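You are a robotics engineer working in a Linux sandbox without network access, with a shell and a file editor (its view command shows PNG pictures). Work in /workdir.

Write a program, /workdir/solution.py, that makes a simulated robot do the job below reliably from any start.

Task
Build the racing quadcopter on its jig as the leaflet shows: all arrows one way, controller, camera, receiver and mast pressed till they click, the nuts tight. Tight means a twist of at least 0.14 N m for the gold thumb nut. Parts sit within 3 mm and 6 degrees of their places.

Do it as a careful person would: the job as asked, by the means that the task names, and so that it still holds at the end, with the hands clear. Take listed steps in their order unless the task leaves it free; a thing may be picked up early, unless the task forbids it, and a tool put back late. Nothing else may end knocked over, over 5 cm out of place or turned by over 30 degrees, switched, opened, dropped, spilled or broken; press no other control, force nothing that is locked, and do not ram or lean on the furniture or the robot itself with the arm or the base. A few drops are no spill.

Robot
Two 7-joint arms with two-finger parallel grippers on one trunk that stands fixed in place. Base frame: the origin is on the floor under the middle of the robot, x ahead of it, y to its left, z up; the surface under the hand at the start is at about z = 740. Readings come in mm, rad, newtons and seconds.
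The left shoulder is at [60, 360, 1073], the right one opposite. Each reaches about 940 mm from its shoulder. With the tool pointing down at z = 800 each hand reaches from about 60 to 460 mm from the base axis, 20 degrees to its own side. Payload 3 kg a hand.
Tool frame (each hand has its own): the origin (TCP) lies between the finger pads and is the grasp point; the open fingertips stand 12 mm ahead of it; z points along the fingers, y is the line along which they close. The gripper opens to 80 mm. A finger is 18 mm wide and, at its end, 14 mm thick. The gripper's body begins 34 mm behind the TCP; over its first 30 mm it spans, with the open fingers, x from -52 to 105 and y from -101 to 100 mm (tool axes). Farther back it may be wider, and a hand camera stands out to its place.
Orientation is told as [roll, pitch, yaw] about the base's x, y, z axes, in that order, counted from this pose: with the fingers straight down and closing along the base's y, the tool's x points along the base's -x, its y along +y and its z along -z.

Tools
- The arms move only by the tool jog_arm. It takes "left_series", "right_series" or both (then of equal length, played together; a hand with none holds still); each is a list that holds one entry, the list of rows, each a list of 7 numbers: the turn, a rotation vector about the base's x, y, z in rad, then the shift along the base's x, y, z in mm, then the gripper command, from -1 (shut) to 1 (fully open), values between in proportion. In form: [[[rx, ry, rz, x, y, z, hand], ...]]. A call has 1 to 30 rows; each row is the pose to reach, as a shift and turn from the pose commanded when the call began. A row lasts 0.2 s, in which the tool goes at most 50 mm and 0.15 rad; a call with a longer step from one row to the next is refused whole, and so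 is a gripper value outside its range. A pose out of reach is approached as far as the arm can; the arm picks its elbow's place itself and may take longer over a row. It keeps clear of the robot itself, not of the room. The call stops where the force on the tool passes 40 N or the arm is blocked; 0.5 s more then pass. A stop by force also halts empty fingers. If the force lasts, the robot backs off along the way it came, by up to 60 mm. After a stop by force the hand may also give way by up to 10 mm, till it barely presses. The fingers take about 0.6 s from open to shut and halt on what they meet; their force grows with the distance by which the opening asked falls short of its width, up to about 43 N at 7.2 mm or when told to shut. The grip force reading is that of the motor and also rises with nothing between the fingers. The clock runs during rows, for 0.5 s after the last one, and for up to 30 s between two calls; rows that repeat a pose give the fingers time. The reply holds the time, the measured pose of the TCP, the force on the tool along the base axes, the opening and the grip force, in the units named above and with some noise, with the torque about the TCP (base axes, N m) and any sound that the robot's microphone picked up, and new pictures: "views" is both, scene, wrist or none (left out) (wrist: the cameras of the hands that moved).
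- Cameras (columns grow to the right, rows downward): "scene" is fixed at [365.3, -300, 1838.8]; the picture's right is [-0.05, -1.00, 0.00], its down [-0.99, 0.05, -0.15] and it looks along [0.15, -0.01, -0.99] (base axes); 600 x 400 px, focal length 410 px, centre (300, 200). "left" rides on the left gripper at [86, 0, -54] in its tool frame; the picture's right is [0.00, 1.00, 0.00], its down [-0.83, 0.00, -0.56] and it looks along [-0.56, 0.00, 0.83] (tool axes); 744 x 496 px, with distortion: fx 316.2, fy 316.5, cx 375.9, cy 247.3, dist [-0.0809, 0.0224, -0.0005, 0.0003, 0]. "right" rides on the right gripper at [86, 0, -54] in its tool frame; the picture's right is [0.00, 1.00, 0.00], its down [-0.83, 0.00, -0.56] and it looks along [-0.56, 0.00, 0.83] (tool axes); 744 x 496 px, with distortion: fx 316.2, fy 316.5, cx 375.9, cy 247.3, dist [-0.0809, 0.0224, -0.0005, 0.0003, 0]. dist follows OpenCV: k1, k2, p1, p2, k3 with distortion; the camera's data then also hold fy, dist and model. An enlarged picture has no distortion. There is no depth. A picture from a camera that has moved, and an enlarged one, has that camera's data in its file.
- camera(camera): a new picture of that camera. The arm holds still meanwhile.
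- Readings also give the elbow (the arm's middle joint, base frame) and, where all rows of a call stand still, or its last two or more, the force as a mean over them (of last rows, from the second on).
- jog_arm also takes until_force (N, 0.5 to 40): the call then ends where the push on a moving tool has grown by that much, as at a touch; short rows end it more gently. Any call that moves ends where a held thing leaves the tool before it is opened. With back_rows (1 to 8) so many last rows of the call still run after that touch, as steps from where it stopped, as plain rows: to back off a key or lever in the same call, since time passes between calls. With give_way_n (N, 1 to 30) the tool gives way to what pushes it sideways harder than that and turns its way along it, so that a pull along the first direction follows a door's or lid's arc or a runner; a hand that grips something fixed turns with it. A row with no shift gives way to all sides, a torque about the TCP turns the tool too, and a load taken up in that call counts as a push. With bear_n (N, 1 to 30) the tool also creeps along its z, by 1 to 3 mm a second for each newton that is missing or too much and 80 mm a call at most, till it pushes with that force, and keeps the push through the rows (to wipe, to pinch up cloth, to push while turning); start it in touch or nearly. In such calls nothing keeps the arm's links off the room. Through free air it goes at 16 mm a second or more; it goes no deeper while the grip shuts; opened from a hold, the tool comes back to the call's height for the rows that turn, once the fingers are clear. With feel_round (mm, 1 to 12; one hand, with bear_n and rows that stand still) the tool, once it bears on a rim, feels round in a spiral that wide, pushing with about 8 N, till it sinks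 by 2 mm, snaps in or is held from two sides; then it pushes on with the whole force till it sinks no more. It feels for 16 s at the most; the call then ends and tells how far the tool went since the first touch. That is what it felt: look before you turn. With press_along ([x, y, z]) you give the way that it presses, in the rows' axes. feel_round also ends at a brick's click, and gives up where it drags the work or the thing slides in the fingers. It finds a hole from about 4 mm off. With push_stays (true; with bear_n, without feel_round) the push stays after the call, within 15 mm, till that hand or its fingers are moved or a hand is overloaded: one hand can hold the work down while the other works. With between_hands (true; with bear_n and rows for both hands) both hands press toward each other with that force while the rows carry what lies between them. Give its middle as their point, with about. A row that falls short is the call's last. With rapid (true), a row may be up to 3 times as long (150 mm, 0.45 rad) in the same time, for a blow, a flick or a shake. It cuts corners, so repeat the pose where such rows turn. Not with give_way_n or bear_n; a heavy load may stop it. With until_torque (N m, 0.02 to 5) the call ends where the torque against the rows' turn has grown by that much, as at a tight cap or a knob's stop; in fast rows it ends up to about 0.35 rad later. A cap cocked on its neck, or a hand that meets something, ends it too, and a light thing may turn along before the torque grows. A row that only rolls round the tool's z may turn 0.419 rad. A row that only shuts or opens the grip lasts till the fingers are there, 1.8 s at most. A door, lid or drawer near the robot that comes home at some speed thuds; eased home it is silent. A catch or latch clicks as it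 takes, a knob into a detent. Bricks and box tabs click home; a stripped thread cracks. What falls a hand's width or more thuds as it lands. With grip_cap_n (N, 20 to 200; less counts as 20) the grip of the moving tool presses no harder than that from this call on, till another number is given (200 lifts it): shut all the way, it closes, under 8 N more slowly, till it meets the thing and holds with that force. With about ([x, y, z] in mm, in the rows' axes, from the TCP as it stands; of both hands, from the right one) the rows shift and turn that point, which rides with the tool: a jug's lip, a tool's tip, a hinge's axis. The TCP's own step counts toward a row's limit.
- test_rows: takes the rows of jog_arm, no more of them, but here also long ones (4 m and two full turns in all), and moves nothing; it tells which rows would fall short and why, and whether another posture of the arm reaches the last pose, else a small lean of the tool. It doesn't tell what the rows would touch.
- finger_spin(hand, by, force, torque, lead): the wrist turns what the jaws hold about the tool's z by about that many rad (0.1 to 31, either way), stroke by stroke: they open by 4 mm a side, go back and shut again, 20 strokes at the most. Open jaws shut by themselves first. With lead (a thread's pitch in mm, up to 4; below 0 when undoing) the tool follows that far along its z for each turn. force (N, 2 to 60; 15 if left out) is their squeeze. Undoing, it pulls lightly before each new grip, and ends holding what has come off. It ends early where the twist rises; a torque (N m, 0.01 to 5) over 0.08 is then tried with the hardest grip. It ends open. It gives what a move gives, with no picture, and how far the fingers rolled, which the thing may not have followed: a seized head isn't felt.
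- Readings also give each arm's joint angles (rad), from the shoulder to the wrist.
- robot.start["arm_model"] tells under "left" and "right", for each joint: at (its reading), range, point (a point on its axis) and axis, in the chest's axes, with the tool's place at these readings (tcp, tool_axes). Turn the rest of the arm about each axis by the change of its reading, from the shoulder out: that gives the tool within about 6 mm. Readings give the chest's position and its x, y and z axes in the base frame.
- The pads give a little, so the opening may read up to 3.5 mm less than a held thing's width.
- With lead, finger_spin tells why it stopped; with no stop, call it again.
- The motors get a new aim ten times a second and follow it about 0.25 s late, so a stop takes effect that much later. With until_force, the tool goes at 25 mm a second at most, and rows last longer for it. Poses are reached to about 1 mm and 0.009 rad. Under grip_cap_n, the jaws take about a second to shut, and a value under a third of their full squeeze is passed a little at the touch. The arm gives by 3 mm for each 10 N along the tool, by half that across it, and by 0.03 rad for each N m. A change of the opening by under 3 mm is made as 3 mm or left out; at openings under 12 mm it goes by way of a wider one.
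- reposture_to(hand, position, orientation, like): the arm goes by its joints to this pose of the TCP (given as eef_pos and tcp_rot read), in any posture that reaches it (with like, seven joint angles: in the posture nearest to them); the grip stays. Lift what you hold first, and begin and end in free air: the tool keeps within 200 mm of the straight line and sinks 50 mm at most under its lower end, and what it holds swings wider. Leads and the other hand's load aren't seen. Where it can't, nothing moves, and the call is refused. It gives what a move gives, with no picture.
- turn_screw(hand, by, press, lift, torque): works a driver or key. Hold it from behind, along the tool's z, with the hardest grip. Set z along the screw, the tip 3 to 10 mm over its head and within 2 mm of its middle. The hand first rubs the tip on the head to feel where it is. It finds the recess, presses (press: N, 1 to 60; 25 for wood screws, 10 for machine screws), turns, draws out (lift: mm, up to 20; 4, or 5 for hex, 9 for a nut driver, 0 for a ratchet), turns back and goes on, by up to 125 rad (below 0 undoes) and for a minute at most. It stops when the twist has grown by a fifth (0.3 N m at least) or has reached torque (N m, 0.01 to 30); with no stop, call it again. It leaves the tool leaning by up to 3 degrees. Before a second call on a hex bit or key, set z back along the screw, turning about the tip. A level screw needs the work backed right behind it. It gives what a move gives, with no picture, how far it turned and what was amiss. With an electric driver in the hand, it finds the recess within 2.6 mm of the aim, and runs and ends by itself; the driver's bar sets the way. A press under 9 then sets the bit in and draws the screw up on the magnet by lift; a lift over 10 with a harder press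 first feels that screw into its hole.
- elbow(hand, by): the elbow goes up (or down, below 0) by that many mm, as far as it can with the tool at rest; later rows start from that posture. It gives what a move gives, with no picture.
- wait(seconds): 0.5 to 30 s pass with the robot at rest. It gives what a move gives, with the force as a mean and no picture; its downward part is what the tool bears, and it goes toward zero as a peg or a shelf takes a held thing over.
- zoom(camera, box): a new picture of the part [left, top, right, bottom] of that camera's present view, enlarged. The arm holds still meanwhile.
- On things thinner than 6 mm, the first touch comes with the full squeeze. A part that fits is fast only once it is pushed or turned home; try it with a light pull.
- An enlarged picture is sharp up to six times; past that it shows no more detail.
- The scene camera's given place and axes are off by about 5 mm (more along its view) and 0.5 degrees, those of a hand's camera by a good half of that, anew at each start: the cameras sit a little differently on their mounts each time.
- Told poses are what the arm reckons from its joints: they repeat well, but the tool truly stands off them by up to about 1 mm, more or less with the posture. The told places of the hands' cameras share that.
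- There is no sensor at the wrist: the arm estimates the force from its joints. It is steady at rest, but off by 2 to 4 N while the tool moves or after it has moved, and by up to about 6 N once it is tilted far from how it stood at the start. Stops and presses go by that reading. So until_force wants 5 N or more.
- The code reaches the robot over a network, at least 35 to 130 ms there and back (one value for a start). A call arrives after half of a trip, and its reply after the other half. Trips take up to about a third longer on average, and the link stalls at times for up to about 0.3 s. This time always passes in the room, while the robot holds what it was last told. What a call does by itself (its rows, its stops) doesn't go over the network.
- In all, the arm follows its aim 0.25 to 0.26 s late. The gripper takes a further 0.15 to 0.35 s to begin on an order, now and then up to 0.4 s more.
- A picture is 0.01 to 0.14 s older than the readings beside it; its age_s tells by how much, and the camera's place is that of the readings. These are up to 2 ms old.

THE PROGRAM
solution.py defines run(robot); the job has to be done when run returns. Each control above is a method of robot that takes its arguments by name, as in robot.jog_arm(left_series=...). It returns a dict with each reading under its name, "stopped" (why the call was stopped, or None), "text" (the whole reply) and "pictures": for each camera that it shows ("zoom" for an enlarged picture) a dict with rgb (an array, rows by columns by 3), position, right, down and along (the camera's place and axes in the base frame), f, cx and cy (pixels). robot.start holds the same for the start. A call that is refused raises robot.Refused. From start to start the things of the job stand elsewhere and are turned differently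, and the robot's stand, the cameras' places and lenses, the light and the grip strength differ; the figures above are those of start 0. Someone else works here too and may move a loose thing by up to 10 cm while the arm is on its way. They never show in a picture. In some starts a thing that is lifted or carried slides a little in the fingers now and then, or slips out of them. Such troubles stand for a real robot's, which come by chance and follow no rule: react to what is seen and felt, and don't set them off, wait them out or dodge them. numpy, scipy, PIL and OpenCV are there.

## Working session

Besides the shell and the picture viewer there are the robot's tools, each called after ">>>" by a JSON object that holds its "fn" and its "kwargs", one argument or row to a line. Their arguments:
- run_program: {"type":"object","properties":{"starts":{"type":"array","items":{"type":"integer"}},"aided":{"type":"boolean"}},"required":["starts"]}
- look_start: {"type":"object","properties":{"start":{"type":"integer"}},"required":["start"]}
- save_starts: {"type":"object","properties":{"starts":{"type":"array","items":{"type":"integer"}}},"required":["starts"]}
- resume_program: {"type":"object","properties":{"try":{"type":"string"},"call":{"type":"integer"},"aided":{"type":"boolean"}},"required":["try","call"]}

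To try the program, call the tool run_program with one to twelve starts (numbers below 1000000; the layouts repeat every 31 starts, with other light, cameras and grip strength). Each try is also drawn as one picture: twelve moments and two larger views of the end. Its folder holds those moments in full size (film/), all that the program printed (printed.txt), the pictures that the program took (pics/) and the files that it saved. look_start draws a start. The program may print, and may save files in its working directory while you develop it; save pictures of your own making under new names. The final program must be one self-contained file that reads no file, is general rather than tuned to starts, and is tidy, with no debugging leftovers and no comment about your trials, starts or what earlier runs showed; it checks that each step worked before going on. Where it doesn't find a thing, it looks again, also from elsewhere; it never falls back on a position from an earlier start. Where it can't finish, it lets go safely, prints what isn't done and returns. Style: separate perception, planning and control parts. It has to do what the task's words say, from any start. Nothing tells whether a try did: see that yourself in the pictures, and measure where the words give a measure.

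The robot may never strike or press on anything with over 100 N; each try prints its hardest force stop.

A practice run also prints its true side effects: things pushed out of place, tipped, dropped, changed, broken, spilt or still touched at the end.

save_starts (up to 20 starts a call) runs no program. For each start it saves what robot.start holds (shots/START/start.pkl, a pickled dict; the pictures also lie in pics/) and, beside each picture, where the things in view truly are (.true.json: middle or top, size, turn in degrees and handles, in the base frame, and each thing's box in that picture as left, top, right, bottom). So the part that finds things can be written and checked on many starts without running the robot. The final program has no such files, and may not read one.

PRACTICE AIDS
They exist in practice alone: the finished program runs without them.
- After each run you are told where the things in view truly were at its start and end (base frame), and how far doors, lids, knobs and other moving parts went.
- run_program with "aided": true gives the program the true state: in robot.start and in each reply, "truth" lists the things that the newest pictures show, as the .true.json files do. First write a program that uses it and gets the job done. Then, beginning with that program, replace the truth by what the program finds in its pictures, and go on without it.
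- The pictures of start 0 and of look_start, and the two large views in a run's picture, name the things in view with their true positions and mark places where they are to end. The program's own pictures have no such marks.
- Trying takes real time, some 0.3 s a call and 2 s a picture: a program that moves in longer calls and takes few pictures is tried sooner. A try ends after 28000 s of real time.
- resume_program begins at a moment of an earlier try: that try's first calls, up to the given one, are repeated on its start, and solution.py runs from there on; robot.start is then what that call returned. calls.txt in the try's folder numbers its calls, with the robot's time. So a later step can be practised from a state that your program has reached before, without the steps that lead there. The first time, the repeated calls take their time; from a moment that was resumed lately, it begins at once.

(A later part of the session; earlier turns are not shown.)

>>> {"fn": "run_program", "kwargs": {
  "starts": [176,177,178,179,180,181,182,183,184,186,187,188],
  "aided": true
}}

```text
start 176: the program ran to its end; ended at 1706 s after 930 calls; force stops 0; side effects: none; picture: runs/031_start176/film.png
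truly, at the start (base frame, mm): bottom plate middle [693.0, 16.0, 781.0], turned -89.0 degrees; orange motor arm middle [743.0, -479.0, 757.0], turned -10.0 degrees; orange motor arm middle [500.0, -216.0, 757.0], turned 114.0 degrees; white motor arm middle [731.0, -397.0, 757.0], turned -21.0 degrees; white motor arm middle [464.0, -382.0, 757.0], turned -30.0 degrees; grey deck plate middle [383.0, -36.0, 751.0], turned 19.0 degrees; blue power board middle [914.0, -546.0, 744.0], turned -62.0 degrees; purple standoff middle [784.0, -17.0, 755.0], turned 115.0 degrees; purple standoff middle [696.0, 128.0, 755.0], turned -66.0 degrees; purple standoff middle [641.0, -122.0, 761.0], turned 20.0 degrees; purple standoff middle [386.0, 46.0, 755.0], turned 102.0 degrees; top plate middle [716.0, -210.0, 752.0], turned 96.0 degrees; red flight controller middle [659.0, -568.0, 745.0], turned -74.0 degrees; yellow nose camera middle [564.0, -486.0, 749.0], turned 71.0 degrees; green tail receiver middle [487.0, -583.0, 748.0], turned -106.0 degrees; white compass mast middle [798.0, 148.0, 762.0], turned 150.0 degrees
truly, at the end (base frame, mm): bottom plate middle [650.0, -222.0, 784.0], turned -90.0 degrees; orange motor arm middle [597.0, -293.0, 778.0], turned -134.0 degrees; orange motor arm middle [704.0, -292.0, 778.0], turned -45.0 degrees; white motor arm middle [596.0, -148.0, 778.0], turned 135.0 degrees; white motor arm middle [704.0, -148.0, 778.0], turned 45.0 degrees; grey deck plate middle [650.0, -223.0, 777.0], turned -90.0 degrees; blue power board middle [650.0, -216.0, 774.0], turned -90.0 degrees; purple standoff middle [672.0, -260.0, 784.0], turned 156.0 degrees; purple standoff middle [672.0, -180.0, 784.0], turned -20.0 degrees; purple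 standoff middle [628.0, -260.0, 784.0], turned 21.0 degrees; purple standoff middle [628.0, -181.0, 784.0], turned 36.0 degrees; top plate middle [650.0, -223.0, 805.0], turned -90.0 degrees; red flight controller middle [650.0, -220.0, 784.0], turned -90.0 degrees; yellow nose camera middle [651.0, -286.0, 781.0], turned -90.0 degrees; green tail receiver middle [650.0, -153.0, 777.0], turned -90.0 degrees; white compass mast middle [650.0, -220.0, 824.0], turned 143.0 degrees

start 177: the program ran to its end; ended at 983 s after 589 calls; force stops 0; side effects: rq radio is still touched; picture: runs/031_start177/film.png
truly, at the start (base frame, mm): bottom plate middle [768.0, -43.0, 781.0], turned -94.0 degrees; orange motor arm middle [691.0, -517.0, 757.0], turned -83.0 degrees; orange motor arm middle [489.0, -187.0, 757.0], turned 59.0 degrees; white motor arm middle [635.0, -500.0, 757.0], turned -90.0 degrees; white motor arm middle [770.0, -501.0, 757.0], turned -103.0 degrees; grey deck plate middle [550.0, -25.0, 762.0], turned 34.0 degrees; blue power board middle [897.0, -565.0, 744.0], turned -120.0 degrees; purple standoff middle [656.0, -337.0, 761.0], turned -50.0 degrees; purple standoff middle [819.0, 63.0, 755.0], turned 5.0 degrees; purple standoff middle [688.0, 117.0, 761.0], turned 129.0 degrees; purple standoff middle [774.0, 71.0, 755.0], turned 52.0 degrees; top plate middle [673.0, -36.0, 761.0], turned -94.0 degrees; red flight controller middle [427.0, -623.0, 745.0], turned 110.0 degrees; yellow nose camera middle [483.0, -418.0, 749.0], turned -87.0 degrees; green tail receiver middle [877.0, -642.0, 748.0], turned -149.0 degrees; white compass mast middle [876.0, -9.0, 762.0], turned 5.0 degrees
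truly, at the end (base frame, mm): bottom plate middle [700.0, -272.0, 784.0], turned -90.0 degrees; orange motor arm middle [755.0, -342.0, 778.0], turned -45.0 degrees; orange motor arm middle [647.0, -342.0, 778.0], turned -135.0 degrees; white motor arm middle [647.0, -197.0, 778.0], turned 135.0 degrees; white motor arm middle [754.0, -197.0, 778.0], turned 45.0 degrees; grey deck plate middle [701.0, -272.0, 777.0], turned -90.0 degrees; blue power board middle [701.0, -265.0, 774.0], turned -90.0 degrees; purple standoff middle [525.0, -300.0, 755.0], turned -50.0 degrees; purple standoff middle [819.0, 63.0, 755.0], turned 5.0 degrees; purple standoff middle [688.0, 117.0, 761.0], turned 129.0 degrees; purple standoff middle [774.0, 71.0, 755.0], turned 52.0 degrees; top plate middle [673.0, -36.0, 761.0], turned -94.0 degrees; red flight controller middle [701.0, -270.0, 784.0], turned -90.0 degrees; yellow nose camera middle [483.0, -418.0, 749.0], turned -87.0 degrees; green tail receiver middle [378.0, -355.0, 985.0], turned -97.0 degrees; white compass mast middle [435.0, -120.0, 762.0], turned 5.0 degrees
Stopped: no receiver is to be seen. Not fitted: receiver, camera, standoff, standoff, standoff, standoff, top plate, nut, nut, nut, nut, mast.

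start 178: the program ran to its end; ended at 861 s after 710 calls; force stops 0; side effects: none; picture: runs/031_start178/film.png
truly, at the start (base frame, mm): bottom plate middle [740.0, -10.0, 781.0], turned -101.0 degrees; orange motor arm middle [637.0, -468.0, 757.0], turned -92.0 degrees; orange motor arm middle [472.0, -205.0, 757.0], turned 73.0 degrees; white motor arm middle [576.0, -439.0, 757.0], turned 93.0 degrees; white motor arm middle [747.0, -434.0, 757.0], turned 75.0 degrees; grey deck plate middle [432.0, 7.0, 751.0], turned -2.0 degrees; blue power board middle [713.0, -571.0, 744.0], turned -169.0 degrees; purple standoff middle [472.0, 92.0, 755.0], turned -118.0 degrees; purple standoff middle [888.0, 74.0, 755.0], turned 168.0 degrees; purple standoff middle [760.0, 192.0, 755.0], turned -102.0 degrees; purple standoff middle [750.0, 146.0, 755.0], turned 13.0 degrees; top plate middle [646.0, 7.0, 761.0], turned -101.0 degrees; red flight controller middle [490.0, -325.0, 745.0], turned 128.0 degrees; yellow nose camera middle [918.0, -471.0, 749.0], turned 30.0 degrees; green tail receiver middle [324.0, -475.0, 748.0], turned -96.0 degrees; white compass mast middle [834.0, 156.0, 762.0], turned 98.0 degrees
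truly, at the end (base frame, mm): bottom plate middle [650.0, -222.0, 784.0], turned -90.0 degrees; orange motor arm middle [596.0, -292.0, 778.0], turned -135.0 degrees; orange motor arm middle [705.0, -291.0, 778.0], turned -44.0 degrees; white motor arm middle [596.0, -148.0, 778.0], turned 135.0 degrees; white motor arm middle [705.0, -148.0, 778.0], turned 45.0 degrees; grey deck plate middle [651.0, -223.0, 777.0], turned -90.0 degrees; blue power board middle [651.0, -215.0, 774.0], turned -90.0 degrees; purple standoff middle [464.0, -86.0, 755.0], turned 169.0 degrees; purple standoff middle [760.0, 192.0, 755.0], turned -102.0 degrees; purple standoff middle [750.0, 146.0, 755.0], turned 13.0 degrees; top plate middle [646.0, 7.0, 761.0], turned -101.0 degrees; red flight controller middle [651.0, -220.0, 784.0], turned -90.0 degrees; yellow nose camera middle [709.0, -415.0, 749.0], turned 87.0 degrees; green tail receiver middle [651.0, -153.0, 777.0], turned -90.0 degrees; white compass mast middle [834.0, 156.0, 762.0], turned 98.0 degrees; gold thumb nut middle [514.0, -425.0, 746.0], turned 39.0 degrees
Stopped: the camera does not go onto its place. Not fitted: camera, standoff, standoff, standoff, standoff, top plate, nut, nut, nut, nut, mast.

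start 179: the program ran to its end; ended at 494 s after 396 calls; force stops 0; side effects: none; picture: runs/031_start179/film.png
truly, at the start (base frame, mm): bottom plate middle [864.0, 155.0, 769.0], turned 180.0 degrees; orange motor arm middle [840.0, -187.0, 757.0], turned 97.0 degrees; orange motor arm middle [565.0, -529.0, 757.0], turned 161.0 degrees; white motor arm middle [415.0, -263.0, 757.0], turned 5.0 degrees; white motor arm middle [724.0, -421.0, 757.0], turned -81.0 degrees; grey deck plate middle [605.0, 68.0, 766.0], turned -90.0 degrees; blue power board middle [828.0, -404.0, 744.0], turned -19.0 degrees; purple standoff middle [510.0, 133.0, 755.0], turned -66.0 degrees; purple standoff middle [503.0, -116.0, 755.0], turned 13.0 degrees; purple standoff middle [685.0, 244.0, 755.0], turned 174.0 degrees; purple standoff middle [799.0, -18.0, 755.0], turned 122.0 degrees; top plate middle [707.0, 46.0, 761.0], turned -67.0 degrees; red flight controller middle [464.0, -391.0, 745.0], turned 82.0 degrees; yellow nose camera middle [929.0, -491.0, 749.0], turned 24.0 degrees; green tail receiver middle [788.0, -469.0, 748.0], turned 37.0 degrees; white compass mast middle [872.0, 78.0, 762.0], turned 70.0 degrees
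truly, at the end (base frame, mm): bottom plate middle [700.0, -172.0, 784.0], turned -90.0 degrees; orange motor arm middle [647.0, -242.0, 778.0], turned -135.0 degrees; orange motor arm middle [755.0, -241.0, 778.0], turned -45.0 degrees; white motor arm middle [646.0, -98.0, 778.0], turned 135.0 degrees; white motor arm middle [754.0, -97.0, 778.0], turned 45.0 degrees; grey deck plate middle [701.0, -172.0, 777.0], turned -90.0 degrees; blue power board middle [701.0, -165.0, 774.0], turned -90.0 degrees; purple standoff middle [510.0, 133.0, 755.0], turned -66.0 degrees; purple standoff middle [503.0, -116.0, 755.0], turned 13.0 degrees; purple standoff middle [685.0, 244.0, 755.0], turned 174.0 degrees; purple standoff middle [799.0, -18.0, 755.0], turned 122.0 degrees; top plate middle [707.0, 46.0, 761.0], turned -67.0 degrees; red flight controller middle [701.0, -170.0, 784.0], turned -90.0 degrees; yellow nose camera middle [929.0, -491.0, 749.0], turned 24.0 degrees; green tail receiver middle [701.0, -102.0, 777.0], turned -90.0 degrees; white compass mast middle [872.0, 78.0, 762.0], turned 70.0 degrees
Stopped: the camera cannot be reached. Not fitted: camera, standoff, standoff, standoff, standoff, top plate, nut, nut, nut, nut, mast.

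start 180: the program ran to its end; ended at 1551 s after 802 calls; force stops 1, the hardest at 40 N; side effects: none; picture: runs/031_start180/film.png
truly, at the start (base frame, mm): bottom plate middle [846.0, 239.0, 766.0], turned 82.0 degrees; orange motor arm middle [450.0, -192.0, 757.0], turned 148.0 degrees; orange motor arm middle [443.0, -330.0, 757.0], turned 14.0 degrees; white motor arm middle [734.0, -398.0, 757.0], turned -178.0 degrees; white motor arm middle [904.0, -450.0, 757.0], turned -142.0 degrees; grey deck plate middle [755.0, 95.0, 766.0], turned -89.0 degrees; blue power board middle [639.0, -319.0, 744.0], turned -139.0 degrees; purple standoff middle [482.0, 269.0, 755.0], turned 180.0 degrees; purple standoff middle [448.0, 161.0, 755.0], turned -108.0 degrees; purple standoff middle [622.0, -142.0, 761.0], turned -88.0 degrees; purple standoff middle [684.0, -162.0, 761.0], turned 58.0 degrees; top plate middle [563.0, 178.0, 761.0], turned -113.0 degrees; red flight controller middle [619.0, -403.0, 745.0], turned 111.0 degrees; yellow nose camera middle [549.0, -318.0, 749.0], turned -137.0 degrees; green tail receiver middle [560.0, -505.0, 748.0], turned -37.0 degrees; white compass mast middle [753.0, 252.0, 762.0], turned 91.0 degrees
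truly, at the end (base frame, mm): bottom plate middle [650.0, -122.0, 784.0], turned -90.0 degrees; orange motor arm middle [704.0, -191.0, 778.0], turned -45.0 degrees; orange motor arm middle [597.0, -192.0, 778.0], turned -134.0 degrees; white motor arm middle [595.0, -48.0, 778.0], turned 136.0 degrees; white motor arm middle [704.0, -48.0, 778.0], turned 45.0 degrees; grey deck plate middle [650.0, -122.0, 777.0], turned -90.0 degrees; blue power board middle [650.0, -115.0, 774.0], turned -90.0 degrees; purple standoff middle [628.0, -80.0, 784.0], turned 102.0 degrees; purple standoff middle [628.0, -160.0, 784.0], turned 100.0 degrees; top plate middle [650.0, -122.0, 805.0], turned -90.0 degrees; red flight controller middle [650.0, -120.0, 784.0], turned -90.0 degrees; green tail receiver middle [650.0, -53.0, 777.0], turned -89.0 degrees; white compass mast middle [650.0, -120.0, 824.0], turned 89.0 degrees; gold thumb nut middle [628.0, -80.0, 808.0], turned -107.0 degrees; gold thumb nut middle [672.0, -80.0, 808.0], turned 126.0 degrees; gold thumb nut middle [672.0, -160.0, 808.0], turned 162.0 degrees

start 181: the program ran to its end; ended at 1696 s after 866 calls; force stops 0; side effects: none; picture: runs/031_start181/film.png
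truly, at the start (base frame, mm): bottom plate middle [848.0, 252.0, 766.0], turned -98.0 degrees; orange motor arm middle [626.0, -339.0, 757.0], turned -101.0 degrees; orange motor arm middle [404.0, -291.0, 757.0], turned -24.0 degrees; white motor arm middle [450.0, -152.0, 757.0], turned 152.0 degrees; white motor arm middle [783.0, -194.0, 757.0], turned 95.0 degrees; grey deck plate middle [514.0, 16.0, 759.0], turned -139.0 degrees; blue power board middle [823.0, -427.0, 744.0], turned -156.0 degrees; purple standoff middle [759.0, 245.0, 755.0], turned -56.0 degrees; purple standoff middle [518.0, 223.0, 761.0], turned -161.0 degrees; purple standoff middle [764.0, 16.0, 755.0], turned -119.0 degrees; top plate middle [659.0, 113.0, 761.0], turned -92.0 degrees; red flight controller middle [476.0, -401.0, 745.0], turned 123.0 degrees; yellow nose camera middle [671.0, -501.0, 749.0], turned 46.0 degrees; green tail receiver middle [723.0, -303.0, 748.0], turned 29.0 degrees; white compass mast middle [685.0, 281.0, 762.0], turned 34.0 degrees; gold thumb nut middle [795.0, -350.0, 746.0], turned -104.0 degrees
truly, at the end (base frame, mm): bottom plate middle [650.0, -122.0, 784.0], turned -90.0 degrees; orange motor arm middle [704.0, -191.0, 778.0], turned -45.0 degrees; orange motor arm middle [596.0, -192.0, 778.0], turned -135.0 degrees; white motor arm middle [705.0, -48.0, 778.0], turned 44.0 degrees; white motor arm middle [596.0, -47.0, 778.0], turned 135.0 degrees; grey deck plate middle [650.0, -122.0, 777.0], turned -90.0 degrees; blue power board middle [650.0, -115.0, 774.0], turned -90.0 degrees; purple standoff middle [628.0, -79.0, 784.0], turned -96.0 degrees; purple standoff middle [672.0, -80.0, 784.0], turned -44.0 degrees; purple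 standoff middle [628.0, -159.0, 784.0], turned -159.0 degrees; purple standoff middle [672.0, -159.0, 784.0], turned -85.0 degrees; top plate middle [650.0, -122.0, 805.0], turned -90.0 degrees; red flight controller middle [650.0, -120.0, 784.0], turned -90.0 degrees; green tail receiver middle [650.0, -52.0, 777.0], turned -90.0 degrees; white compass mast middle [650.0, -119.0, 824.0], turned 38.0 degrees; gold thumb nut middle [672.0, -160.0, 808.0], turned 173.0 degrees

start 182: the program ran to its end; ended at 1702 s after 935 calls; force stops 1, the hardest at 40 N; side effects: none; picture: runs/031_start182/film.png
truly, at the start (base frame, mm): bottom plate middle [624.0, 41.0, 779.0], turned -171.0 degrees; orange motor arm middle [426.0, -328.0, 757.0], turned -41.0 degrees; orange motor arm middle [449.0, -440.0, 757.0], turned 13.0 degrees; white motor arm middle [604.0, -442.0, 757.0], turned -174.0 degrees; white motor arm middle [737.0, -432.0, 757.0], turned -110.0 degrees; grey deck plate middle [488.0, -147.0, 755.0], turned 26.0 degrees; blue power board middle [868.0, -535.0, 744.0], turned 33.0 degrees; purple standoff middle [788.0, 202.0, 755.0], turned 3.0 degrees; purple standoff middle [499.0, -43.0, 755.0], turned 145.0 degrees; purple standoff middle [642.0, 234.0, 755.0], turned -163.0 degrees; purple standoff middle [839.0, 193.0, 755.0], turned 112.0 degrees; top plate middle [471.0, 80.0, 746.0], turned 93.0 degrees; red flight controller middle [579.0, -346.0, 745.0], turned 169.0 degrees; yellow nose camera middle [466.0, -543.0, 749.0], turned -122.0 degrees; green tail receiver middle [587.0, -502.0, 748.0], turned 123.0 degrees; white compass mast middle [856.0, 81.0, 762.0], turned -79.0 degrees
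truly, at the end (base frame, mm): bottom plate middle [650.0, -172.0, 784.0], turned -90.0 degrees; orange motor arm middle [705.0, -241.0, 778.0], turned -44.0 degrees; orange motor arm middle [597.0, -242.0, 778.0], turned -134.0 degrees; white motor arm middle [597.0, -97.0, 778.0], turned 134.0 degrees; white motor arm middle [704.0, -98.0, 778.0], turned 45.0 degrees; grey deck plate middle [650.0, -172.0, 777.0], turned -90.0 degrees; blue power board middle [650.0, -165.0, 774.0], turned -89.0 degrees; purple standoff middle [629.0, -210.0, 784.0], turned -77.0 degrees; purple standoff middle [629.0, -130.0, 784.0], turned -158.0 degrees; purple standoff middle [672.0, -129.0, 784.0], turned 144.0 degrees; top plate middle [651.0, -172.0, 805.0], turned -90.0 degrees; red flight controller middle [650.0, -169.0, 784.0], turned -89.0 degrees; yellow nose camera middle [651.0, -235.0, 781.0], turned -89.0 degrees; green tail receiver middle [650.0, -102.0, 777.0], turned -90.0 degrees; white compass mast middle [651.0, -170.0, 824.0], turned -73.0 degrees; gold thumb nut middle [672.0, -210.0, 808.0], turned -129.0 degrees

start 183: the program ran to its end; ended at 1725 s after 918 calls; force stops 1, the hardest at 40 N; side effects: none; picture: runs/031_start183/film.png
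truly, at the start (base frame, mm): bottom plate middle [745.0, 118.0, 781.0], turned -90.0 degrees; orange motor arm middle [645.0, -350.0, 757.0], turned -90.0 degrees; orange motor arm middle [474.0, -167.0, 757.0], turned -32.0 degrees; white motor arm middle [589.0, -374.0, 757.0], turned -94.0 degrees; white motor arm middle [733.0, -345.0, 757.0], turned -90.0 degrees; grey deck plate middle [504.0, 239.0, 761.0], turned -144.0 degrees; blue power board middle [845.0, -473.0, 744.0], turned 167.0 degrees; purple standoff middle [469.0, -97.0, 755.0], turned 5.0 degrees; purple standoff middle [404.0, 57.0, 755.0], turned -35.0 degrees; purple standoff middle [716.0, -103.0, 761.0], turned -101.0 degrees; purple standoff middle [778.0, -82.0, 755.0], turned -100.0 degrees; top plate middle [650.0, 118.0, 761.0], turned -90.0 degrees; red flight controller middle [396.0, -275.0, 745.0], turned -24.0 degrees; yellow nose camera middle [392.0, -476.0, 749.0], turned -161.0 degrees; green tail receiver middle [486.0, -398.0, 748.0], turned -145.0 degrees; white compass mast middle [847.0, 221.0, 762.0], turned -177.0 degrees
truly, at the end (base frame, mm): bottom plate middle [650.0, -122.0, 784.0], turned -90.0 degrees; orange motor arm middle [705.0, -191.0, 778.0], turned -44.0 degrees; orange motor arm middle [597.0, -193.0, 778.0], turned -134.0 degrees; white motor arm middle [596.0, -47.0, 778.0], turned 135.0 degrees; white motor arm middle [704.0, -48.0, 778.0], turned 45.0 degrees; grey deck plate middle [650.0, -122.0, 777.0], turned -89.0 degrees; blue power board middle [650.0, -116.0, 774.0], turned -90.0 degrees; purple standoff middle [629.0, -160.0, 784.0], turned 52.0 degrees; purple standoff middle [628.0, -80.0, 784.0], turned -112.0 degrees;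 purple standoff middle [672.0, -79.0, 784.0], turned 168.0 degrees; purple standoff middle [673.0, -160.0, 784.0], turned -58.0 degrees; top plate middle [650.0, -122.0, 805.0], turned -90.0 degrees; red flight controller middle [650.0, -120.0, 784.0], turned -89.0 degrees; green tail receiver middle [650.0, -53.0, 777.0], turned -89.0 degrees; white compass mast middle [650.0, -120.0, 824.0], turned -170.0 degrees; gold thumb nut middle [672.0, -160.0, 808.0], turned -37.0 degrees

start 184: the program ran to its end; ended at 1889 s after 999 calls; force stops 0; side effects: none; picture: runs/031_start184/film.png
truly, at the start (base frame, mm): bottom plate middle [688.0, 160.0, 776.0], turned 164.0 degrees; orange motor arm middle [429.0, -143.0, 757.0], turned 17.0 degrees; orange motor arm middle [405.0, -241.0, 757.0], turned 24.0 degrees; white motor arm middle [630.0, -386.0, 757.0], turned -91.0 degrees; white motor arm middle [750.0, -340.0, 757.0], turned -91.0 degrees; grey deck plate middle [462.0, 29.0, 751.0], turned -57.0 degrees; blue power board middle [713.0, -475.0, 744.0], turned -16.0 degrees; purple standoff middle [888.0, 138.0, 755.0], turned 174.0 degrees; purple standoff middle [462.0, -82.0, 755.0], turned -58.0 degrees; purple standoff middle [847.0, 133.0, 755.0], turned -29.0 degrees; purple standoff middle [690.0, -88.0, 761.0], turned -144.0 degrees; top plate middle [343.0, 239.0, 749.0], turned 5.0 degrees; red flight controller middle [504.0, -339.0, 745.0], turned 146.0 degrees; yellow nose camera middle [543.0, -276.0, 749.0], turned 26.0 degrees; green tail receiver middle [649.0, -281.0, 748.0], turned -144.0 degrees; white compass mast middle [692.0, 242.0, 762.0], turned -104.0 degrees
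truly, at the end (base frame, mm): bottom plate middle [650.0, -122.0, 784.0], turned -90.0 degrees; orange motor arm middle [597.0, -192.0, 778.0], turned -134.0 degrees; orange motor arm middle [705.0, -191.0, 778.0], turned -44.0 degrees; white motor arm middle [596.0, -48.0, 778.0], turned 136.0 degrees; white motor arm middle [704.0, -47.0, 778.0], turned 45.0 degrees; grey deck plate middle [650.0, -122.0, 777.0], turned -90.0 degrees; blue power board middle [651.0, -115.0, 774.0], turned -90.0 degrees; purple standoff middle [628.0, -80.0, 784.0], turned 66.0 degrees; purple standoff middle [672.0, -80.0, 784.0], turned 8.0 degrees; purple standoff middle [629.0, -160.0, 784.0], turned -112.0 degrees; top plate middle [651.0, -122.0, 805.0], turned -90.0 degrees; red flight controller middle [651.0, -120.0, 784.0], turned -90.0 degrees; green tail receiver middle [650.0, -52.0, 777.0], turned -90.0 degrees; white compass mast middle [650.0, -120.0, 824.0], turned -111.0 degrees; gold thumb nut middle [672.0, -80.0, 808.0], turned -54.0 degrees; gold thumb nut middle [628.0, -160.0, 808.0], turned 145.0 degrees

start 186: the program ran to its end; ended at 1482 s after 752 calls; force stops 0; side effects: none; picture: runs/031_start186/film.png
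truly, at the start (base frame, mm): bottom plate middle [865.0, 10.0, 773.0], turned 122.0 degrees; orange motor arm middle [596.0, -559.0, 757.0], turned -65.0 degrees; orange motor arm middle [382.0, -407.0, 757.0], turned -124.0 degrees; white motor arm middle [409.0, -530.0, 757.0], turned -24.0 degrees; white motor arm middle [699.0, -591.0, 757.0], turned -85.0 degrees; grey deck plate middle [447.0, -219.0, 751.0], turned -172.0 degrees; blue power board middle [828.0, -591.0, 744.0], turned 133.0 degrees; purple standoff middle [801.0, -192.0, 755.0], turned -158.0 degrees; purple standoff middle [438.0, -151.0, 755.0], turned -21.0 degrees; purple standoff middle [390.0, 27.0, 755.0], turned 102.0 degrees; purple standoff middle [500.0, 17.0, 755.0], turned 179.0 degrees; top plate middle [466.0, -50.0, 755.0], turned 0.0 degrees; red flight controller middle [480.0, -612.0, 745.0], turned -83.0 degrees; yellow nose camera middle [644.0, -673.0, 749.0], turned 120.0 degrees; green tail receiver middle [514.0, -682.0, 748.0], turned 31.0 degrees; white compass mast middle [706.0, 87.0, 762.0], turned 77.0 degrees
truly, at the end (base frame, mm): bottom plate middle [650.0, -323.0, 784.0], turned -90.0 degrees; orange motor arm middle [704.0, -391.0, 778.0], turned -45.0 degrees; orange motor arm middle [597.0, -393.0, 778.0], turned -134.0 degrees; white motor arm middle [596.0, -248.0, 778.0], turned 135.0 degrees; white motor arm middle [704.0, -248.0, 778.0], turned 45.0 degrees; grey deck plate middle [650.0, -322.0, 777.0], turned -90.0 degrees; blue power board middle [650.0, -315.0, 774.0], turned -89.0 degrees; purple standoff middle [672.0, -360.0, 784.0], turned 81.0 degrees; purple standoff middle [628.0, -360.0, 784.0], turned 175.0 degrees; purple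 standoff middle [629.0, -280.0, 784.0], turned 15.0 degrees; top plate middle [651.0, -322.0, 805.0], turned -90.0 degrees; red flight controller middle [650.0, -320.0, 784.0], turned -90.0 degrees; yellow nose camera middle [651.0, -385.0, 781.0], turned -89.0 degrees; green tail receiver middle [650.0, -253.0, 777.0], turned -89.0 degrees; white compass mast middle [651.0, -320.0, 824.0], turned -12.0 degrees; gold thumb nut middle [672.0, -360.0, 808.0], turned 75.0 degrees

start 187: the program ran to its end; ended at 1600 s after 848 calls; force stops 0; side effects: none; picture: runs/031_start187/film.png
truly, at the start (base frame, mm): bottom plate middle [825.0, 179.0, 770.0], turned 144.0 degrees; orange motor arm middle [359.0, -214.0, 757.0], turned -55.0 degrees; orange motor arm middle [464.0, -323.0, 757.0], turned -80.0 degrees; white motor arm middle [561.0, -378.0, 757.0], turned -90.0 degrees; white motor arm middle [661.0, -405.0, 757.0], turned 32.0 degrees; grey deck plate middle [578.0, -121.0, 757.0], turned 81.0 degrees; blue power board middle [401.0, -439.0, 744.0], turned -81.0 degrees; purple standoff middle [664.0, -33.0, 761.0], turned -117.0 degrees; purple standoff middle [599.0, 277.0, 755.0], turned -172.0 degrees; purple standoff middle [466.0, -28.0, 755.0], turned -2.0 degrees; purple standoff middle [773.0, 25.0, 755.0], turned 172.0 degrees; top plate middle [435.0, 260.0, 746.0], turned 129.0 degrees; red flight controller middle [796.0, -397.0, 745.0], turned -171.0 degrees; yellow nose camera middle [652.0, -489.0, 749.0], turned -28.0 degrees; green tail receiver middle [761.0, -289.0, 748.0], turned 29.0 degrees; white compass mast middle [703.0, 280.0, 762.0], turned 96.0 degrees
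truly, at the end (base frame, mm): bottom plate middle [650.0, -122.0, 784.0], turned -90.0 degrees; orange motor arm middle [598.0, -193.0, 778.0], turned -133.0 degrees; orange motor arm middle [705.0, -191.0, 778.0], turned -44.0 degrees; white motor arm middle [704.0, -48.0, 778.0], turned 45.0 degrees; white motor arm middle [596.0, -48.0, 778.0], turned 135.0 degrees; grey deck plate middle [650.0, -122.0, 777.0], turned -89.0 degrees; blue power board middle [650.0, -115.0, 774.0], turned -89.0 degrees; purple standoff middle [672.0, -80.0, 784.0], turned -51.0 degrees; purple standoff middle [628.0, -80.0, 784.0], turned -149.0 degrees; purple standoff middle [628.0, -160.0, 784.0], turned -145.0 degrees; top plate middle [650.0, -122.0, 805.0], turned -90.0 degrees; red flight controller middle [650.0, -120.0, 784.0], turned -89.0 degrees; green tail receiver middle [649.0, -53.0, 777.0], turned -90.0 degrees; white compass mast middle [650.0, -120.0, 824.0], turned 64.0 degrees; gold thumb nut middle [672.0, -160.0, 808.0], turned 81.0 degrees; gold thumb nut middle [628.0, -80.0, 808.0], turned -94.0 degrees

start 188: the program ran to its end; ended at 1707 s after 886 calls; force stops 2, the hardest at 40 N; side effects: none; picture: runs/031_start188/film.png
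truly, at the start (base frame, mm): bottom plate middle [745.0, 17.0, 781.0], turned -90.0 degrees; orange motor arm middle [425.0, -170.0, 757.0], turned -72.0 degrees; orange motor arm middle [496.0, -457.0, 757.0], turned 94.0 degrees; white motor arm middle [555.0, -448.0, 757.0], turned -91.0 degrees; white motor arm middle [745.0, -484.0, 757.0], turned -87.0 degrees; grey deck plate middle [516.0, 82.0, 759.0], turned -180.0 degrees; blue power board middle [916.0, -491.0, 744.0], turned -67.0 degrees; purple standoff middle [747.0, 142.0, 755.0], turned 77.0 degrees; purple standoff middle [351.0, -177.0, 755.0], turned 100.0 degrees; purple standoff middle [489.0, -33.0, 755.0], turned -43.0 degrees; purple standoff middle [676.0, -82.0, 755.0], turned 86.0 degrees; top plate middle [650.0, 17.0, 761.0], turned -90.0 degrees; red flight controller middle [637.0, -460.0, 745.0], turned 106.0 degrees; yellow nose camera middle [672.0, -564.0, 749.0], turned 10.0 degrees; green tail receiver middle [351.0, -344.0, 748.0], turned 111.0 degrees; white compass mast middle [848.0, 129.0, 762.0], turned -22.0 degrees
truly, at the end (base frame, mm): bottom plate middle [650.0, -223.0, 784.0], turned -90.0 degrees; orange motor arm middle [704.0, -292.0, 778.0], turned -45.0 degrees; orange motor arm middle [596.0, -291.0, 778.0], turned -136.0 degrees; white motor arm middle [704.0, -149.0, 778.0], turned 45.0 degrees; white motor arm middle [597.0, -148.0, 778.0], turned 135.0 degrees; grey deck plate middle [650.0, -222.0, 777.0], turned -90.0 degrees; blue power board middle [650.0, -216.0, 774.0], turned -90.0 degrees; purple standoff middle [628.0, -180.0, 784.0], turned 21.0 degrees; purple standoff middle [628.0, -260.0, 784.0], turned -5.0 degrees; purple standoff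 middle [672.0, -260.0, 784.0], turned 82.0 degrees; top plate middle [650.0, -222.0, 805.0], turned -90.0 degrees; red flight controller middle [650.0, -220.0, 784.0], turned -90.0 degrees; yellow nose camera middle [650.0, -285.0, 781.0], turned -90.0 degrees; green tail receiver middle [650.0, -153.0, 777.0], turned -90.0 degrees; white compass mast middle [650.0, -220.0, 824.0], turned -22.0 degrees; gold thumb nut middle [628.0, -260.0, 808.0], turned -132.0 degrees
```

```bash
cd /workdir && cp solution.py bak/solution_031.py && echo "exec(open('/workdir/dev.py').read())" > solution.py && cat dev.py && cat src/c_world.py src/d_vision.py
```

```text
import glob,pickle,time,sys
sys.path.insert(0,'/workdir')
for f_ in sorted(glob.glob('/workdir/src/[a-y]_*.py')): exec(compile(open(f_).read(),f_,'exec'))
np.set_printoptions(suppress=True,precision=2,linewidth=170)
import devlog; log=devlog.Log(); LIMIT=99
cv2.setNumThreads(1)
def inject(first,last,p=1.0,near=130):
    """drop each of the parts for seats first..last once, near the build"""
    import os
    rng=np.random.default_rng(int(os.getcwd().split('start')[-1])+int(os.getcwd().split('runs/')[-1][:3])); done=set(); plain=Hand.reposture
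    def reposture(h,pose,joints):
        w=log.world; k=20-len(w.open_seats())
        if h.load and first<=k<=last and k not in done and h.load.thing.kind==SEATS[k].kind and norm((pose[:3,3]-w.jig.middle)[:2])<near:
            way=np.linspace(h.joints,joints,30); P=h.arm.forward(way)[0]; ok=np.flatnonzero(norm((P[:,:3,3]-w.jig.middle)[:,:2])<near)
            done.add(k)
            if len(ok) and rng.random()<p:
                i=rng.choice(ok); plain(h,P[i],way[i]); load,h.load=h.load,None; h.grip(min(80,load.pinch.width+14)); h.hold_still(3); log.say('inject',load.thing.kind,h.pose[:3,3].round()); raise Dropped
        return plain(h,pose,joints)
    Hand.reposture=reposture
_Job=Job
class Proxy:
    def __init__(s,r): s.r=r
    def __getattr__(s,k):
        a=getattr(s.r,k)
        if k not in('camera','zoom'): return a
        def f(**kw):
            x=a(**kw); log.seen=x.get('truth'); return x
        return f
Job=lambda robot:_Job(Proxy(robot))
# =====================================================================================
# The world: what stands where, and how high the hand has to be to clear it
# =====================================================================================

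TIGHT, WIDE, ROOMY = 1.2, 4.0, 12.0  # sideways margins: for the fingers, for the rest of the hand, and on the way
Load = namedtuple("Load", "thing hold pinch")  # a part in the hand, its pose in the tool's frame, and where it is held


def looked_up(first, heights, places, pitch=1.0):
    """The heights of a grid with an empty border, at these places."""
    rows, columns = (np.clip(places[..., k] / pitch - first[k] + 0.5, 0, heights.shape[k] - 1).astype(np.intp)
                     for k in (0, 1))
    return heights[rows, columns]


class Thing:
    """Something on the table; doubt is how far off (mm) its pose may be."""

    def __init__(self, kind, pose, doubt):
        self.kind, self.shape, self.seat = kind, SHAPES[kind], None
        self.put(pose, doubt)

    def put(self, pose, doubt):
        self.pose, self.doubt, self.reliefs = pose, doubt, {}
        self.middle, corners = apply(pose, self.shape.middle), apply(pose, self.shape.corners)
        self.low, self.high = corners.min(0), corners.max(0)
        self.bounds = np.array([self.low - [doubt + 1, doubt + 1, 1e3], self.high + [doubt + 1, doubt + 1, 30]])

    @property
    def body(self):
        return self.shape, self.pose

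    def heights(self, places, margin):
        """How high the thing reaches within that margin of each place; 0 where it is farther off."""
        if not self.reliefs:
            first, top, _, _ = self.shape.relief(self.pose)
            self.reliefs[0] = first, np.maximum(top, 0)
        grow = round(margin + self.doubt) if margin else 0
        if grow not in self.reliefs:
            first, top = self.reliefs[0]
            disc = cv2.getStructuringElement(cv2.MORPH_ELLIPSE, (2 * grow + 1,) * 2)
            self.reliefs[grow] = first - grow, cv2.dilate(np.pad(top, grow), disc)
        return looked_up(*self.reliefs[grow], places)

    def reaches_over(self, other):
        return other.heights(apply(self.pose, part_points(self.kind)), 0).astype(bool).mean() > 0.05

    def lies_on(self, other):
        if (self.low[:2] > other.high[:2]).any() or (self.high[:2] < other.low[:2]).any():
            return False
        first, _, owner, foot = self.shape.relief(self.pose)
        below = other.heights(np.argwhere(owner >= 0) + first, 0)
        gaps = (foot[owner >= 0] - below)[below > 0]
        return len(gaps) > 8 and np.median(gaps) > -2.5


class World:
    def __init__(self, level):
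        self.level, self.things, self.walls, self.jig = level, [], [], None
        self.hints, self.misses, self.random = [], [], np.random.default_rng(0)
        self.clutter = np.zeros(2), np.zeros((1, 1), np.float32), 1.0

    def loose(self, *kinds):
        return [thing for thing in self.things if thing.kind in (kinds or KIT) and not thing.seat]

    def fixed(self):
        return [thing for thing in self.things if thing.kind not in KIT or thing.seat]

    def others(self, *left_out):
        return [thing for thing in self.things if thing not in left_out]

    def missing(self, kind):
        return KIT[kind] - sum(thing.kind == kind for thing in self.things)

    def mistakable(self, kind):
        """The parts that may pass for one of this kind: the loose ones, and the seated ones of its colour."""
        return [thing for thing in self.things if thing.kind in KIT and (not thing.seat or alike(thing.kind, kind))]

    def misses_at(self, thing, pinch):
        """How often a pinch of this sort has failed on a part where it lies now."""
        return sum((kind, other.axis, other.width) == (thing.kind, pinch.axis, pinch.width) and norm(place - thing.middle) < 25
                   for kind, other, place in self.misses)

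    def in_work_area(self, place):
        x, y, _ = place - self.jig.middle
        return -450 < x < 420 and abs(y) < 560 and all(place @ out < distance for out, distance in self.walls)

    def occupant(self, seat):
        return next((thing for thing in self.things if thing.seat is seat), None)

    def open_seats(self, *kinds):
        return [seat for seat in SEATS if seat.kind in (kinds or KIT) and not self.occupant(seat)]

    def finished_build(self):
        return [Thing(seat.kind, self.jig.pose @ seat.pose, 0.0) for seat in SEATS]

    def to_come(self, seat):
        """The parts that will be built in between now and this seat's turn."""
        earlier = itertools.takewhile(lambda pair: pair[0] is not seat, zip(SEATS, self.finished_build))
        return [thing for other, thing in earlier if not self.occupant(other)]

    def heights(self, places, margin, things):
        """How high the table, the walls or these things reach within that margin of each place."""
        heights = np.full(places.shape[:-1], self.level, np.float32)
        low, high = places.min(-2), places.max(-2)
        bounds = np.array([thing.bounds for thing in things]).reshape(-1, 2, 3)[..., :places.shape[-1]]
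        nears = ((bounds[:, 0] - margin < high[..., None, :]) & (bounds[:, 1] + margin > low[..., None, :])).all(-1).T
        for thing, near in itertools.compress(zip(things, nears), nears.any(tuple(range(1, nears.ndim)))):
            heights[near] = np.maximum(heights[near], thing.heights(places[..., :2][near], margin))
        for (x, y, _), distance in self.walls:
            if np.maximum(low[..., :2] * (x, y), high[..., :2] * (x, y)).sum(-1).max() > distance - margin:
                heights[x * places[..., 0] + y * places[..., 1] > distance - margin] = 1e4
        return heights

    def rise(self, points, margin, things):
        """How far each set of points has to go up to be over all that is within the margin; far below zero, a bound."""
        return np.maximum((self.heights(points, margin, things) - points[..., 2]).max(-1), -30)

    def clutter_at(self, places):
        """How high something that is no known thing may reach at each place."""
        first, heights, pitch = self.clutter
        return self.level + looked_up(first, heights, places, pitch)


def skin_of(solids, spacing):
    """Points over the outside of these solids."""
    points = np.vstack([solid.skin(spacing) for solid in solids])
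    return points[np.min([solid.gaps(points) for solid in solids], axis=0) > -1]


@functools.cache
def part_points(kind):
    return skin_of(SHAPES[kind].solids, 3.5)


PAD = box(-9, 9, 0, 14.3, -5.3, 12)
FINGER_POINTS = skin_of([Solid(corners) for corners in (PAD, finger_solids(0)[2], palm_solids(0)[0])], 2.6)
PALM_POINTS = skin_of([Solid(corners) for corners in palm_solids(0)[2:]], 8.0)
PALM_POINTS = PALM_POINTS[(PALM_POINTS[:, 2] > -99) | (norm(PALM_POINTS[:, :2]) > 45)]


def finger_points(width):
    one = FINGER_POINTS + [0, width / 2, 0]
    return np.vstack([one, one * [-1, -1, 1]])


def finger_rise(world, poses, width, things, margin=TIGHT):
    return world.rise(placed(poses, finger_points(width)), margin, things) + 0.3


def palm_rise(world, poses, things, margin=WIDE):
    return world.rise(placed(poses, PALM_POINTS), margin, things) + 2.5


def hand_rise(world, poses, width, things, margin=TIGHT):
    return np.maximum(finger_rise(world, poses, width, things, margin), palm_rise(world, poses, things))
# =====================================================================================
# Perception, part 1: pictures, and fitting a shape's edges to them
# =====================================================================================

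Fit = namedtuple("Fit", "pose score spread")


class View:
    """A picture with the pose of its camera (x right, y down, z ahead)."""

    def __init__(self, picture, camera, hiders=(), neutral=None):
        self.rgb = np.ascontiguousarray(picture["rgb"])
        self.focal = float(picture["f"]), float(picture.get("fy", picture["f"]))
        self.centre = float(picture["cx"]), float(picture["cy"])
        self.lens = [float(term) for term in picture.get("dist", np.zeros(5))]
        self.size = np.array(self.rgb.shape[1::-1])
        self.camera = camera
        self.hiders = list(hiders)
        self.neutral = neutral
        self.mask, self.cache = None, {}

    @property
    def eye(self):
        return self.camera[:3, 3]

    def pixels(self, local):
        """Where points given in the camera's frame show."""
        depth = np.maximum(local[..., 2], 1e-3)
        x, y = local[..., 0] / depth, local[..., 1] / depth
        k1, k2, p1, p2, _ = self.lens
        if k1:
            r2 = np.minimum(x * x + y * y, 4)
            gain = 1 + r2 * (k1 + k2 * r2) + 2 * (p1 * y + p2 * x)
            x, y = x * gain + p2 * r2, y * gain + p1 * r2
        return np.stack([x * self.focal[0] + self.centre[0], y * self.focal[1] + self.centre[1]], -1)

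    def project(self, points):
        return self.pixels((points - self.eye) @ self.camera[:3, :3])

    def cells(self, points):
        """The row and column at which each point shows, and whether it does; they are 0 where not."""
        pixels = self.project(points)
        columns = np.minimum(np.maximum(pixels[..., 0] + 0.5, 0), self.size[0] - 1).astype(np.intp)
        rows = np.minimum(np.maximum(pixels[..., 1] + 0.5, 0), self.size[1] - 1).astype(np.intp)
        return rows, columns, self.unhidden()[rows, columns]

    def sees(self, points):
        return self.cells(points)[2]

    def covered(self, bodies):
        """The pixels that these (shape, pose) pairs cover, as ones."""
        mask = np.zeros(self.size[::-1], np.uint8)
        for shape, pose in bodies:
            for solid in shape.solids:
                local = apply(inverse(self.camera) @ pose, solid.rims)
                pixels = np.clip(self.pixels(local[local[:, 2] > 5]), -3000, 3000)
                if len(pixels) > 2:
                    cv2.fillConvexPoly(mask, cv2.convexHull(np.round(pixels).astype(np.int32)), 1)
        return mask

    def unhidden(self):
        """The pixels, short of the border, that nothing known to be in the way covers."""
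        if self.mask is None:
            self.mask = cv2.dilate(self.covered(self.hiders), np.ones((5, 5), np.uint8), borderValue=1) == 0
        return self.mask

    def behind(self, bodies):
        """The same view with more things in the way."""
        other = copy.copy(self)
        other.hiders, other.mask = self.hiders + list(bodies), None
        return other

    def within(self, frame):
        """The same view, for poses that are given in that frame."""
        self.unhidden()
        other = copy.copy(self)
        other.camera = inverse(frame) @ self.camera
        return other

    def on_level(self, pixels, z):
        """Where the rays through these pixels meet the height z."""
        matrix = np.array([[self.focal[0], 0, self.centre[0]], [0, self.focal[1], self.centre[1]], [0, 0, 1]])
        rays = cv2.undistortPoints(np.array(pixels, float).reshape(-1, 1, 2), matrix, np.array(self.lens))[:, 0]
        rays = at_height(rays, 1) @ self.camera[:3, :3].T
        return self.eye + rays * ((z - self.eye[2]) / np.minimum(rays[:, 2], -1e-3))[:, None]

    def scale(self, point):
        """Pixels to a millimetre at that point."""
        return self.focal[0] / max(apply(inverse(self.camera), point)[2], 20)

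    def tones(self, blur):
        """The picture, smoothed, on a scale that gives edges in dark places their due."""
        if blur not in self.cache:
            smooth = cv2.GaussianBlur(self.rgb.astype(np.float32), (0, 0), blur)
            self.cache[blur] = np.sqrt((smooth + 4) / (self.rgb.mean() + 4)).astype(np.float32)
        return self.cache[blur]

    def edge_maps(self, reach):
        """For eight directions, how clear an edge lies within so many pixels, from 0 to 255."""
        key = ("edges", reach)
        if key not in self.cache:
            tones = self.tones(1.0)
            across, down = (cv2.Sobel(tones, cv2.CV_32F, *way, scale=1 / 8) for way in ((1, 0), (0, 1)))
            xx, xy, yy = ((a * b).sum(2) for a, b in ((across, across), (across, down), (down, down)))
            strength = np.sqrt(xx + yy)
            ridge = np.maximum(strength - cv2.GaussianBlur(strength, (0, 0), 3.0) * 0.8, 0)
            clear = ridge / (ridge + 0.008)
            direction = np.arctan2(2 * xy, xx - yy)
            disc = cv2.getStructuringElement(cv2.MORPH_ELLIPSE, (2 * reach + 1,) * 2)
            maps = []
            for k in range(8):
                agree = np.clip(np.cos(direction - k * np.pi / 4) * 2.5 - 1.2, 0, 1)
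                spread = cv2.dilate((clear * agree).astype(np.float32), disc)
                maps.append((255 * cv2.GaussianBlur(spread, (0, 0), 0.5 + 0.4 * reach)).astype(np.uint8))
            self.cache[key] = np.array(maps)
        return self.cache[key]

    def edge_offsets(self, pixels, normals, reach):
        """The likeliest edge across each pixel: its offset, strength, and whether it gets brighter."""
        span = int(np.ceil(1.5 * reach)) + 3
        steps = np.arange(-span, span + 1, dtype=np.float32)
        line = pixels[:, None] + steps[None, :, None] * normals[:, None]
        side = normals[:, None, ::-1] * [1, -1]
        profile = sum(cv2.remap(self.tones(0.8), (line + k * side).astype(np.float32), None, cv2.INTER_LINEAR,
                                borderMode=cv2.BORDER_REPLICATE) for k in (-1.2, 0, 1.2)) / 3
        change = (profile[:, 2:] - profile[:, :-2]) / 2
        slope = norm(change)
        before, here, after = slope[:, :-2], slope[:, 1:-1], slope[:, 2:]
        peak = (here >= before) & (here > after)
        offset = steps[2:-2] + np.where(peak, (before - after) / np.minimum(2 * (before - 2 * here + after), -1e-9), 0)
        merit = peak * here / (here + 0.03) * np.exp(-0.5 * (offset / reach) ** 2)
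        rows, best = np.arange(len(pixels)), merit.argmax(1)
        return offset[rows, best], (here * peak)[rows, best], np.sign(change[rows, best + 1].sum(1))


def outline(shape, pose, view, most):
    """The shape's edge points that show in the view: their indices, pixels and normals in the picture."""
    seen = shape.edges_seen(apply(inverse(pose), view.eye), most)
    seen = seen[view.sees(apply(pose, shape.points[seen]))]
    pixels = view.project(apply(pose, shape.points[seen]))
    along = unit(view.project(apply(pose, shape.points[seen] + 0.1 * shape.tangents[seen])) - pixels)
    return seen, pixels, along[:, ::-1] * [1, -1]


def align(sights, spreads, reaches, most=500):
    """Finds the numbers that bring shapes' edges onto the edges in pictures.

    A sight is (shape, view, place), where place(numbers) is the shape's pose in the camera's frame.
    The numbers start at zero, and are expected to stay within their spreads. Each reach (mm) is one
    round of matching. Returns the numbers, the share of edge points that matched, and the covariance.
    """
    count = len(spreads)
    spreads = np.r_[spreads, 0.3]
    numbers = np.zeros(count + 1)
    for reach in reaches:
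        matches = []
        for shape, view, place in sights:
            pose = view.camera @ place(numbers[:count])
            seen, pixels, normals = outline(shape, pose, view, most)
            if len(seen):
                window = float(np.clip(reach * view.scale(apply(pose, shape.middle)), 1.2, 25))
                offset, strength, polarity = view.edge_offsets(pixels, normals, window)
                matches.append((view, place, shape.points[seen], normals, (pixels * normals).sum(1) + offset,
                                strength, polarity, np.full(len(seen), window)))
        if not matches:
            return numbers[:count], 0.0, np.diag(spreads[:count] ** 2)

        def misses(trial):
            return np.concatenate([(view.pixels(apply(place(trial[:count]), points)) * normals).sum(1)
                                   - found + trial[count] * polarity
                                   for view, place, points, normals, found, _, polarity, _ in matches])

        strength, window = (np.concatenate([match[k] for match in matches]) for k in (5, 7))
        trust = strength ** 2 / (strength ** 2 + 0.015 ** 2)
        miss = misses(numbers)
        slopes = np.stack([(misses(numbers + 1e-3 * step) - miss) * 1e3 for step in np.diag(spreads)], 1)
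        change = np.zeros(count + 1)
        for tolerance in (1.0, 0.6, 0.4, 0.4):
            left = miss + slopes @ change
            weights = trust / (1 + (left / (tolerance * window)) ** 2) ** 2 / (0.8 + 0.2 * window) ** 2
            normal = slopes.T @ (slopes * weights[:, None]) + np.eye(count + 1)
            change = -np.linalg.solve(normal, slopes.T @ (weights * miss) + numbers / spreads)
        numbers = numbers + change * spreads
    matched = float(np.mean(trust / (1 + ((miss + slopes @ change) / window) ** 4)))
    covariance = np.linalg.inv(normal) * np.outer(spreads, spreads)
    return numbers[:count], matched, covariance[:count, :count]


def refine(shape, pose, views, spreads, reaches=(1.5, 0.8, 0.4, 0.25, 0.25), most=500):
    """The pose near this one that fits best; spreads bound its shift and turn along the base's axes."""
    pivot = shift(*shape.middle)

    def changed(step):
        return moved(pose @ pivot, step) @ inverse(pivot)

    sights = [(shape, view, lambda step, back=inverse(view.camera): back @ changed(step)) for view in views]
    step, score, covariance = align(sights, np.array(spreads, float), reaches, most)
    return Fit(changed(step), score, np.sqrt(np.diag(covariance)))


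def edge_scorer(shape, pose, views, most):
    """A function that tells how well the edges agree with the pictures, for each of many poses near this one."""
    middle, outlines = apply(pose, shape.middle), []
    for view in views:
        seen, _, normals = outline(shape, pose, view, most)
        outlines.append((view, shape.points[seen], np.round(np.arctan2(*normals.T[::-1]) * 8 / np.pi).astype(int) % 8))

    def scores(poses, reach):
        total = np.zeros(len(poses))
        for view, points, direction in outlines:
            maps = view.edge_maps(int(np.clip(round(reach * view.scale(middle)), 1, 9)))
            rows, columns, _ = view.cells(placed(poses, points))
            total += maps[direction, rows, columns].sum(1)
        return total / 255 / max(sum(len(points) for _, points, _ in outlines), 25)

    return scores


def stepped(shape, pose, steps):
    """The poses after many steps, each a shift and a turn about the shape's middle."""
    middle = apply(pose, shape.middle)
    poses = np.tile(np.eye(4), (len(steps), 1, 1))
    spins = Rotation.from_rotvec(steps[:, 3:]).as_matrix()
    poses[:, :3, :3] = spins @ pose[:3, :3]
    poses[:, :3, 3] = spins @ (pose[:3, 3] - middle) + middle + steps[:, :3]
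    return poses


def grid(*ranges):
    """All steps on a grid; each of six ranges is (extent, pitch), or 0 for none."""
    axes = [np.arange(-int(r[0] / r[1]), int(r[0] / r[1]) + 1) * r[1] if r else [0.0] for r in ranges]
    return np.array(list(itertools.product(*axes)))


def best_step(shape, pose, views, steps, reach, most=160):
    """The pose after the step that suits the pictures' edges best, and its score."""
    poses, scorer = stepped(shape, pose, steps), edge_scorer(shape, pose, views, most)
    scores = np.concatenate([scorer(poses[first:first + 1000], reach) for first in range(0, len(poses), 1000)])
    return poses[scores.argmax()], scores.max()
```

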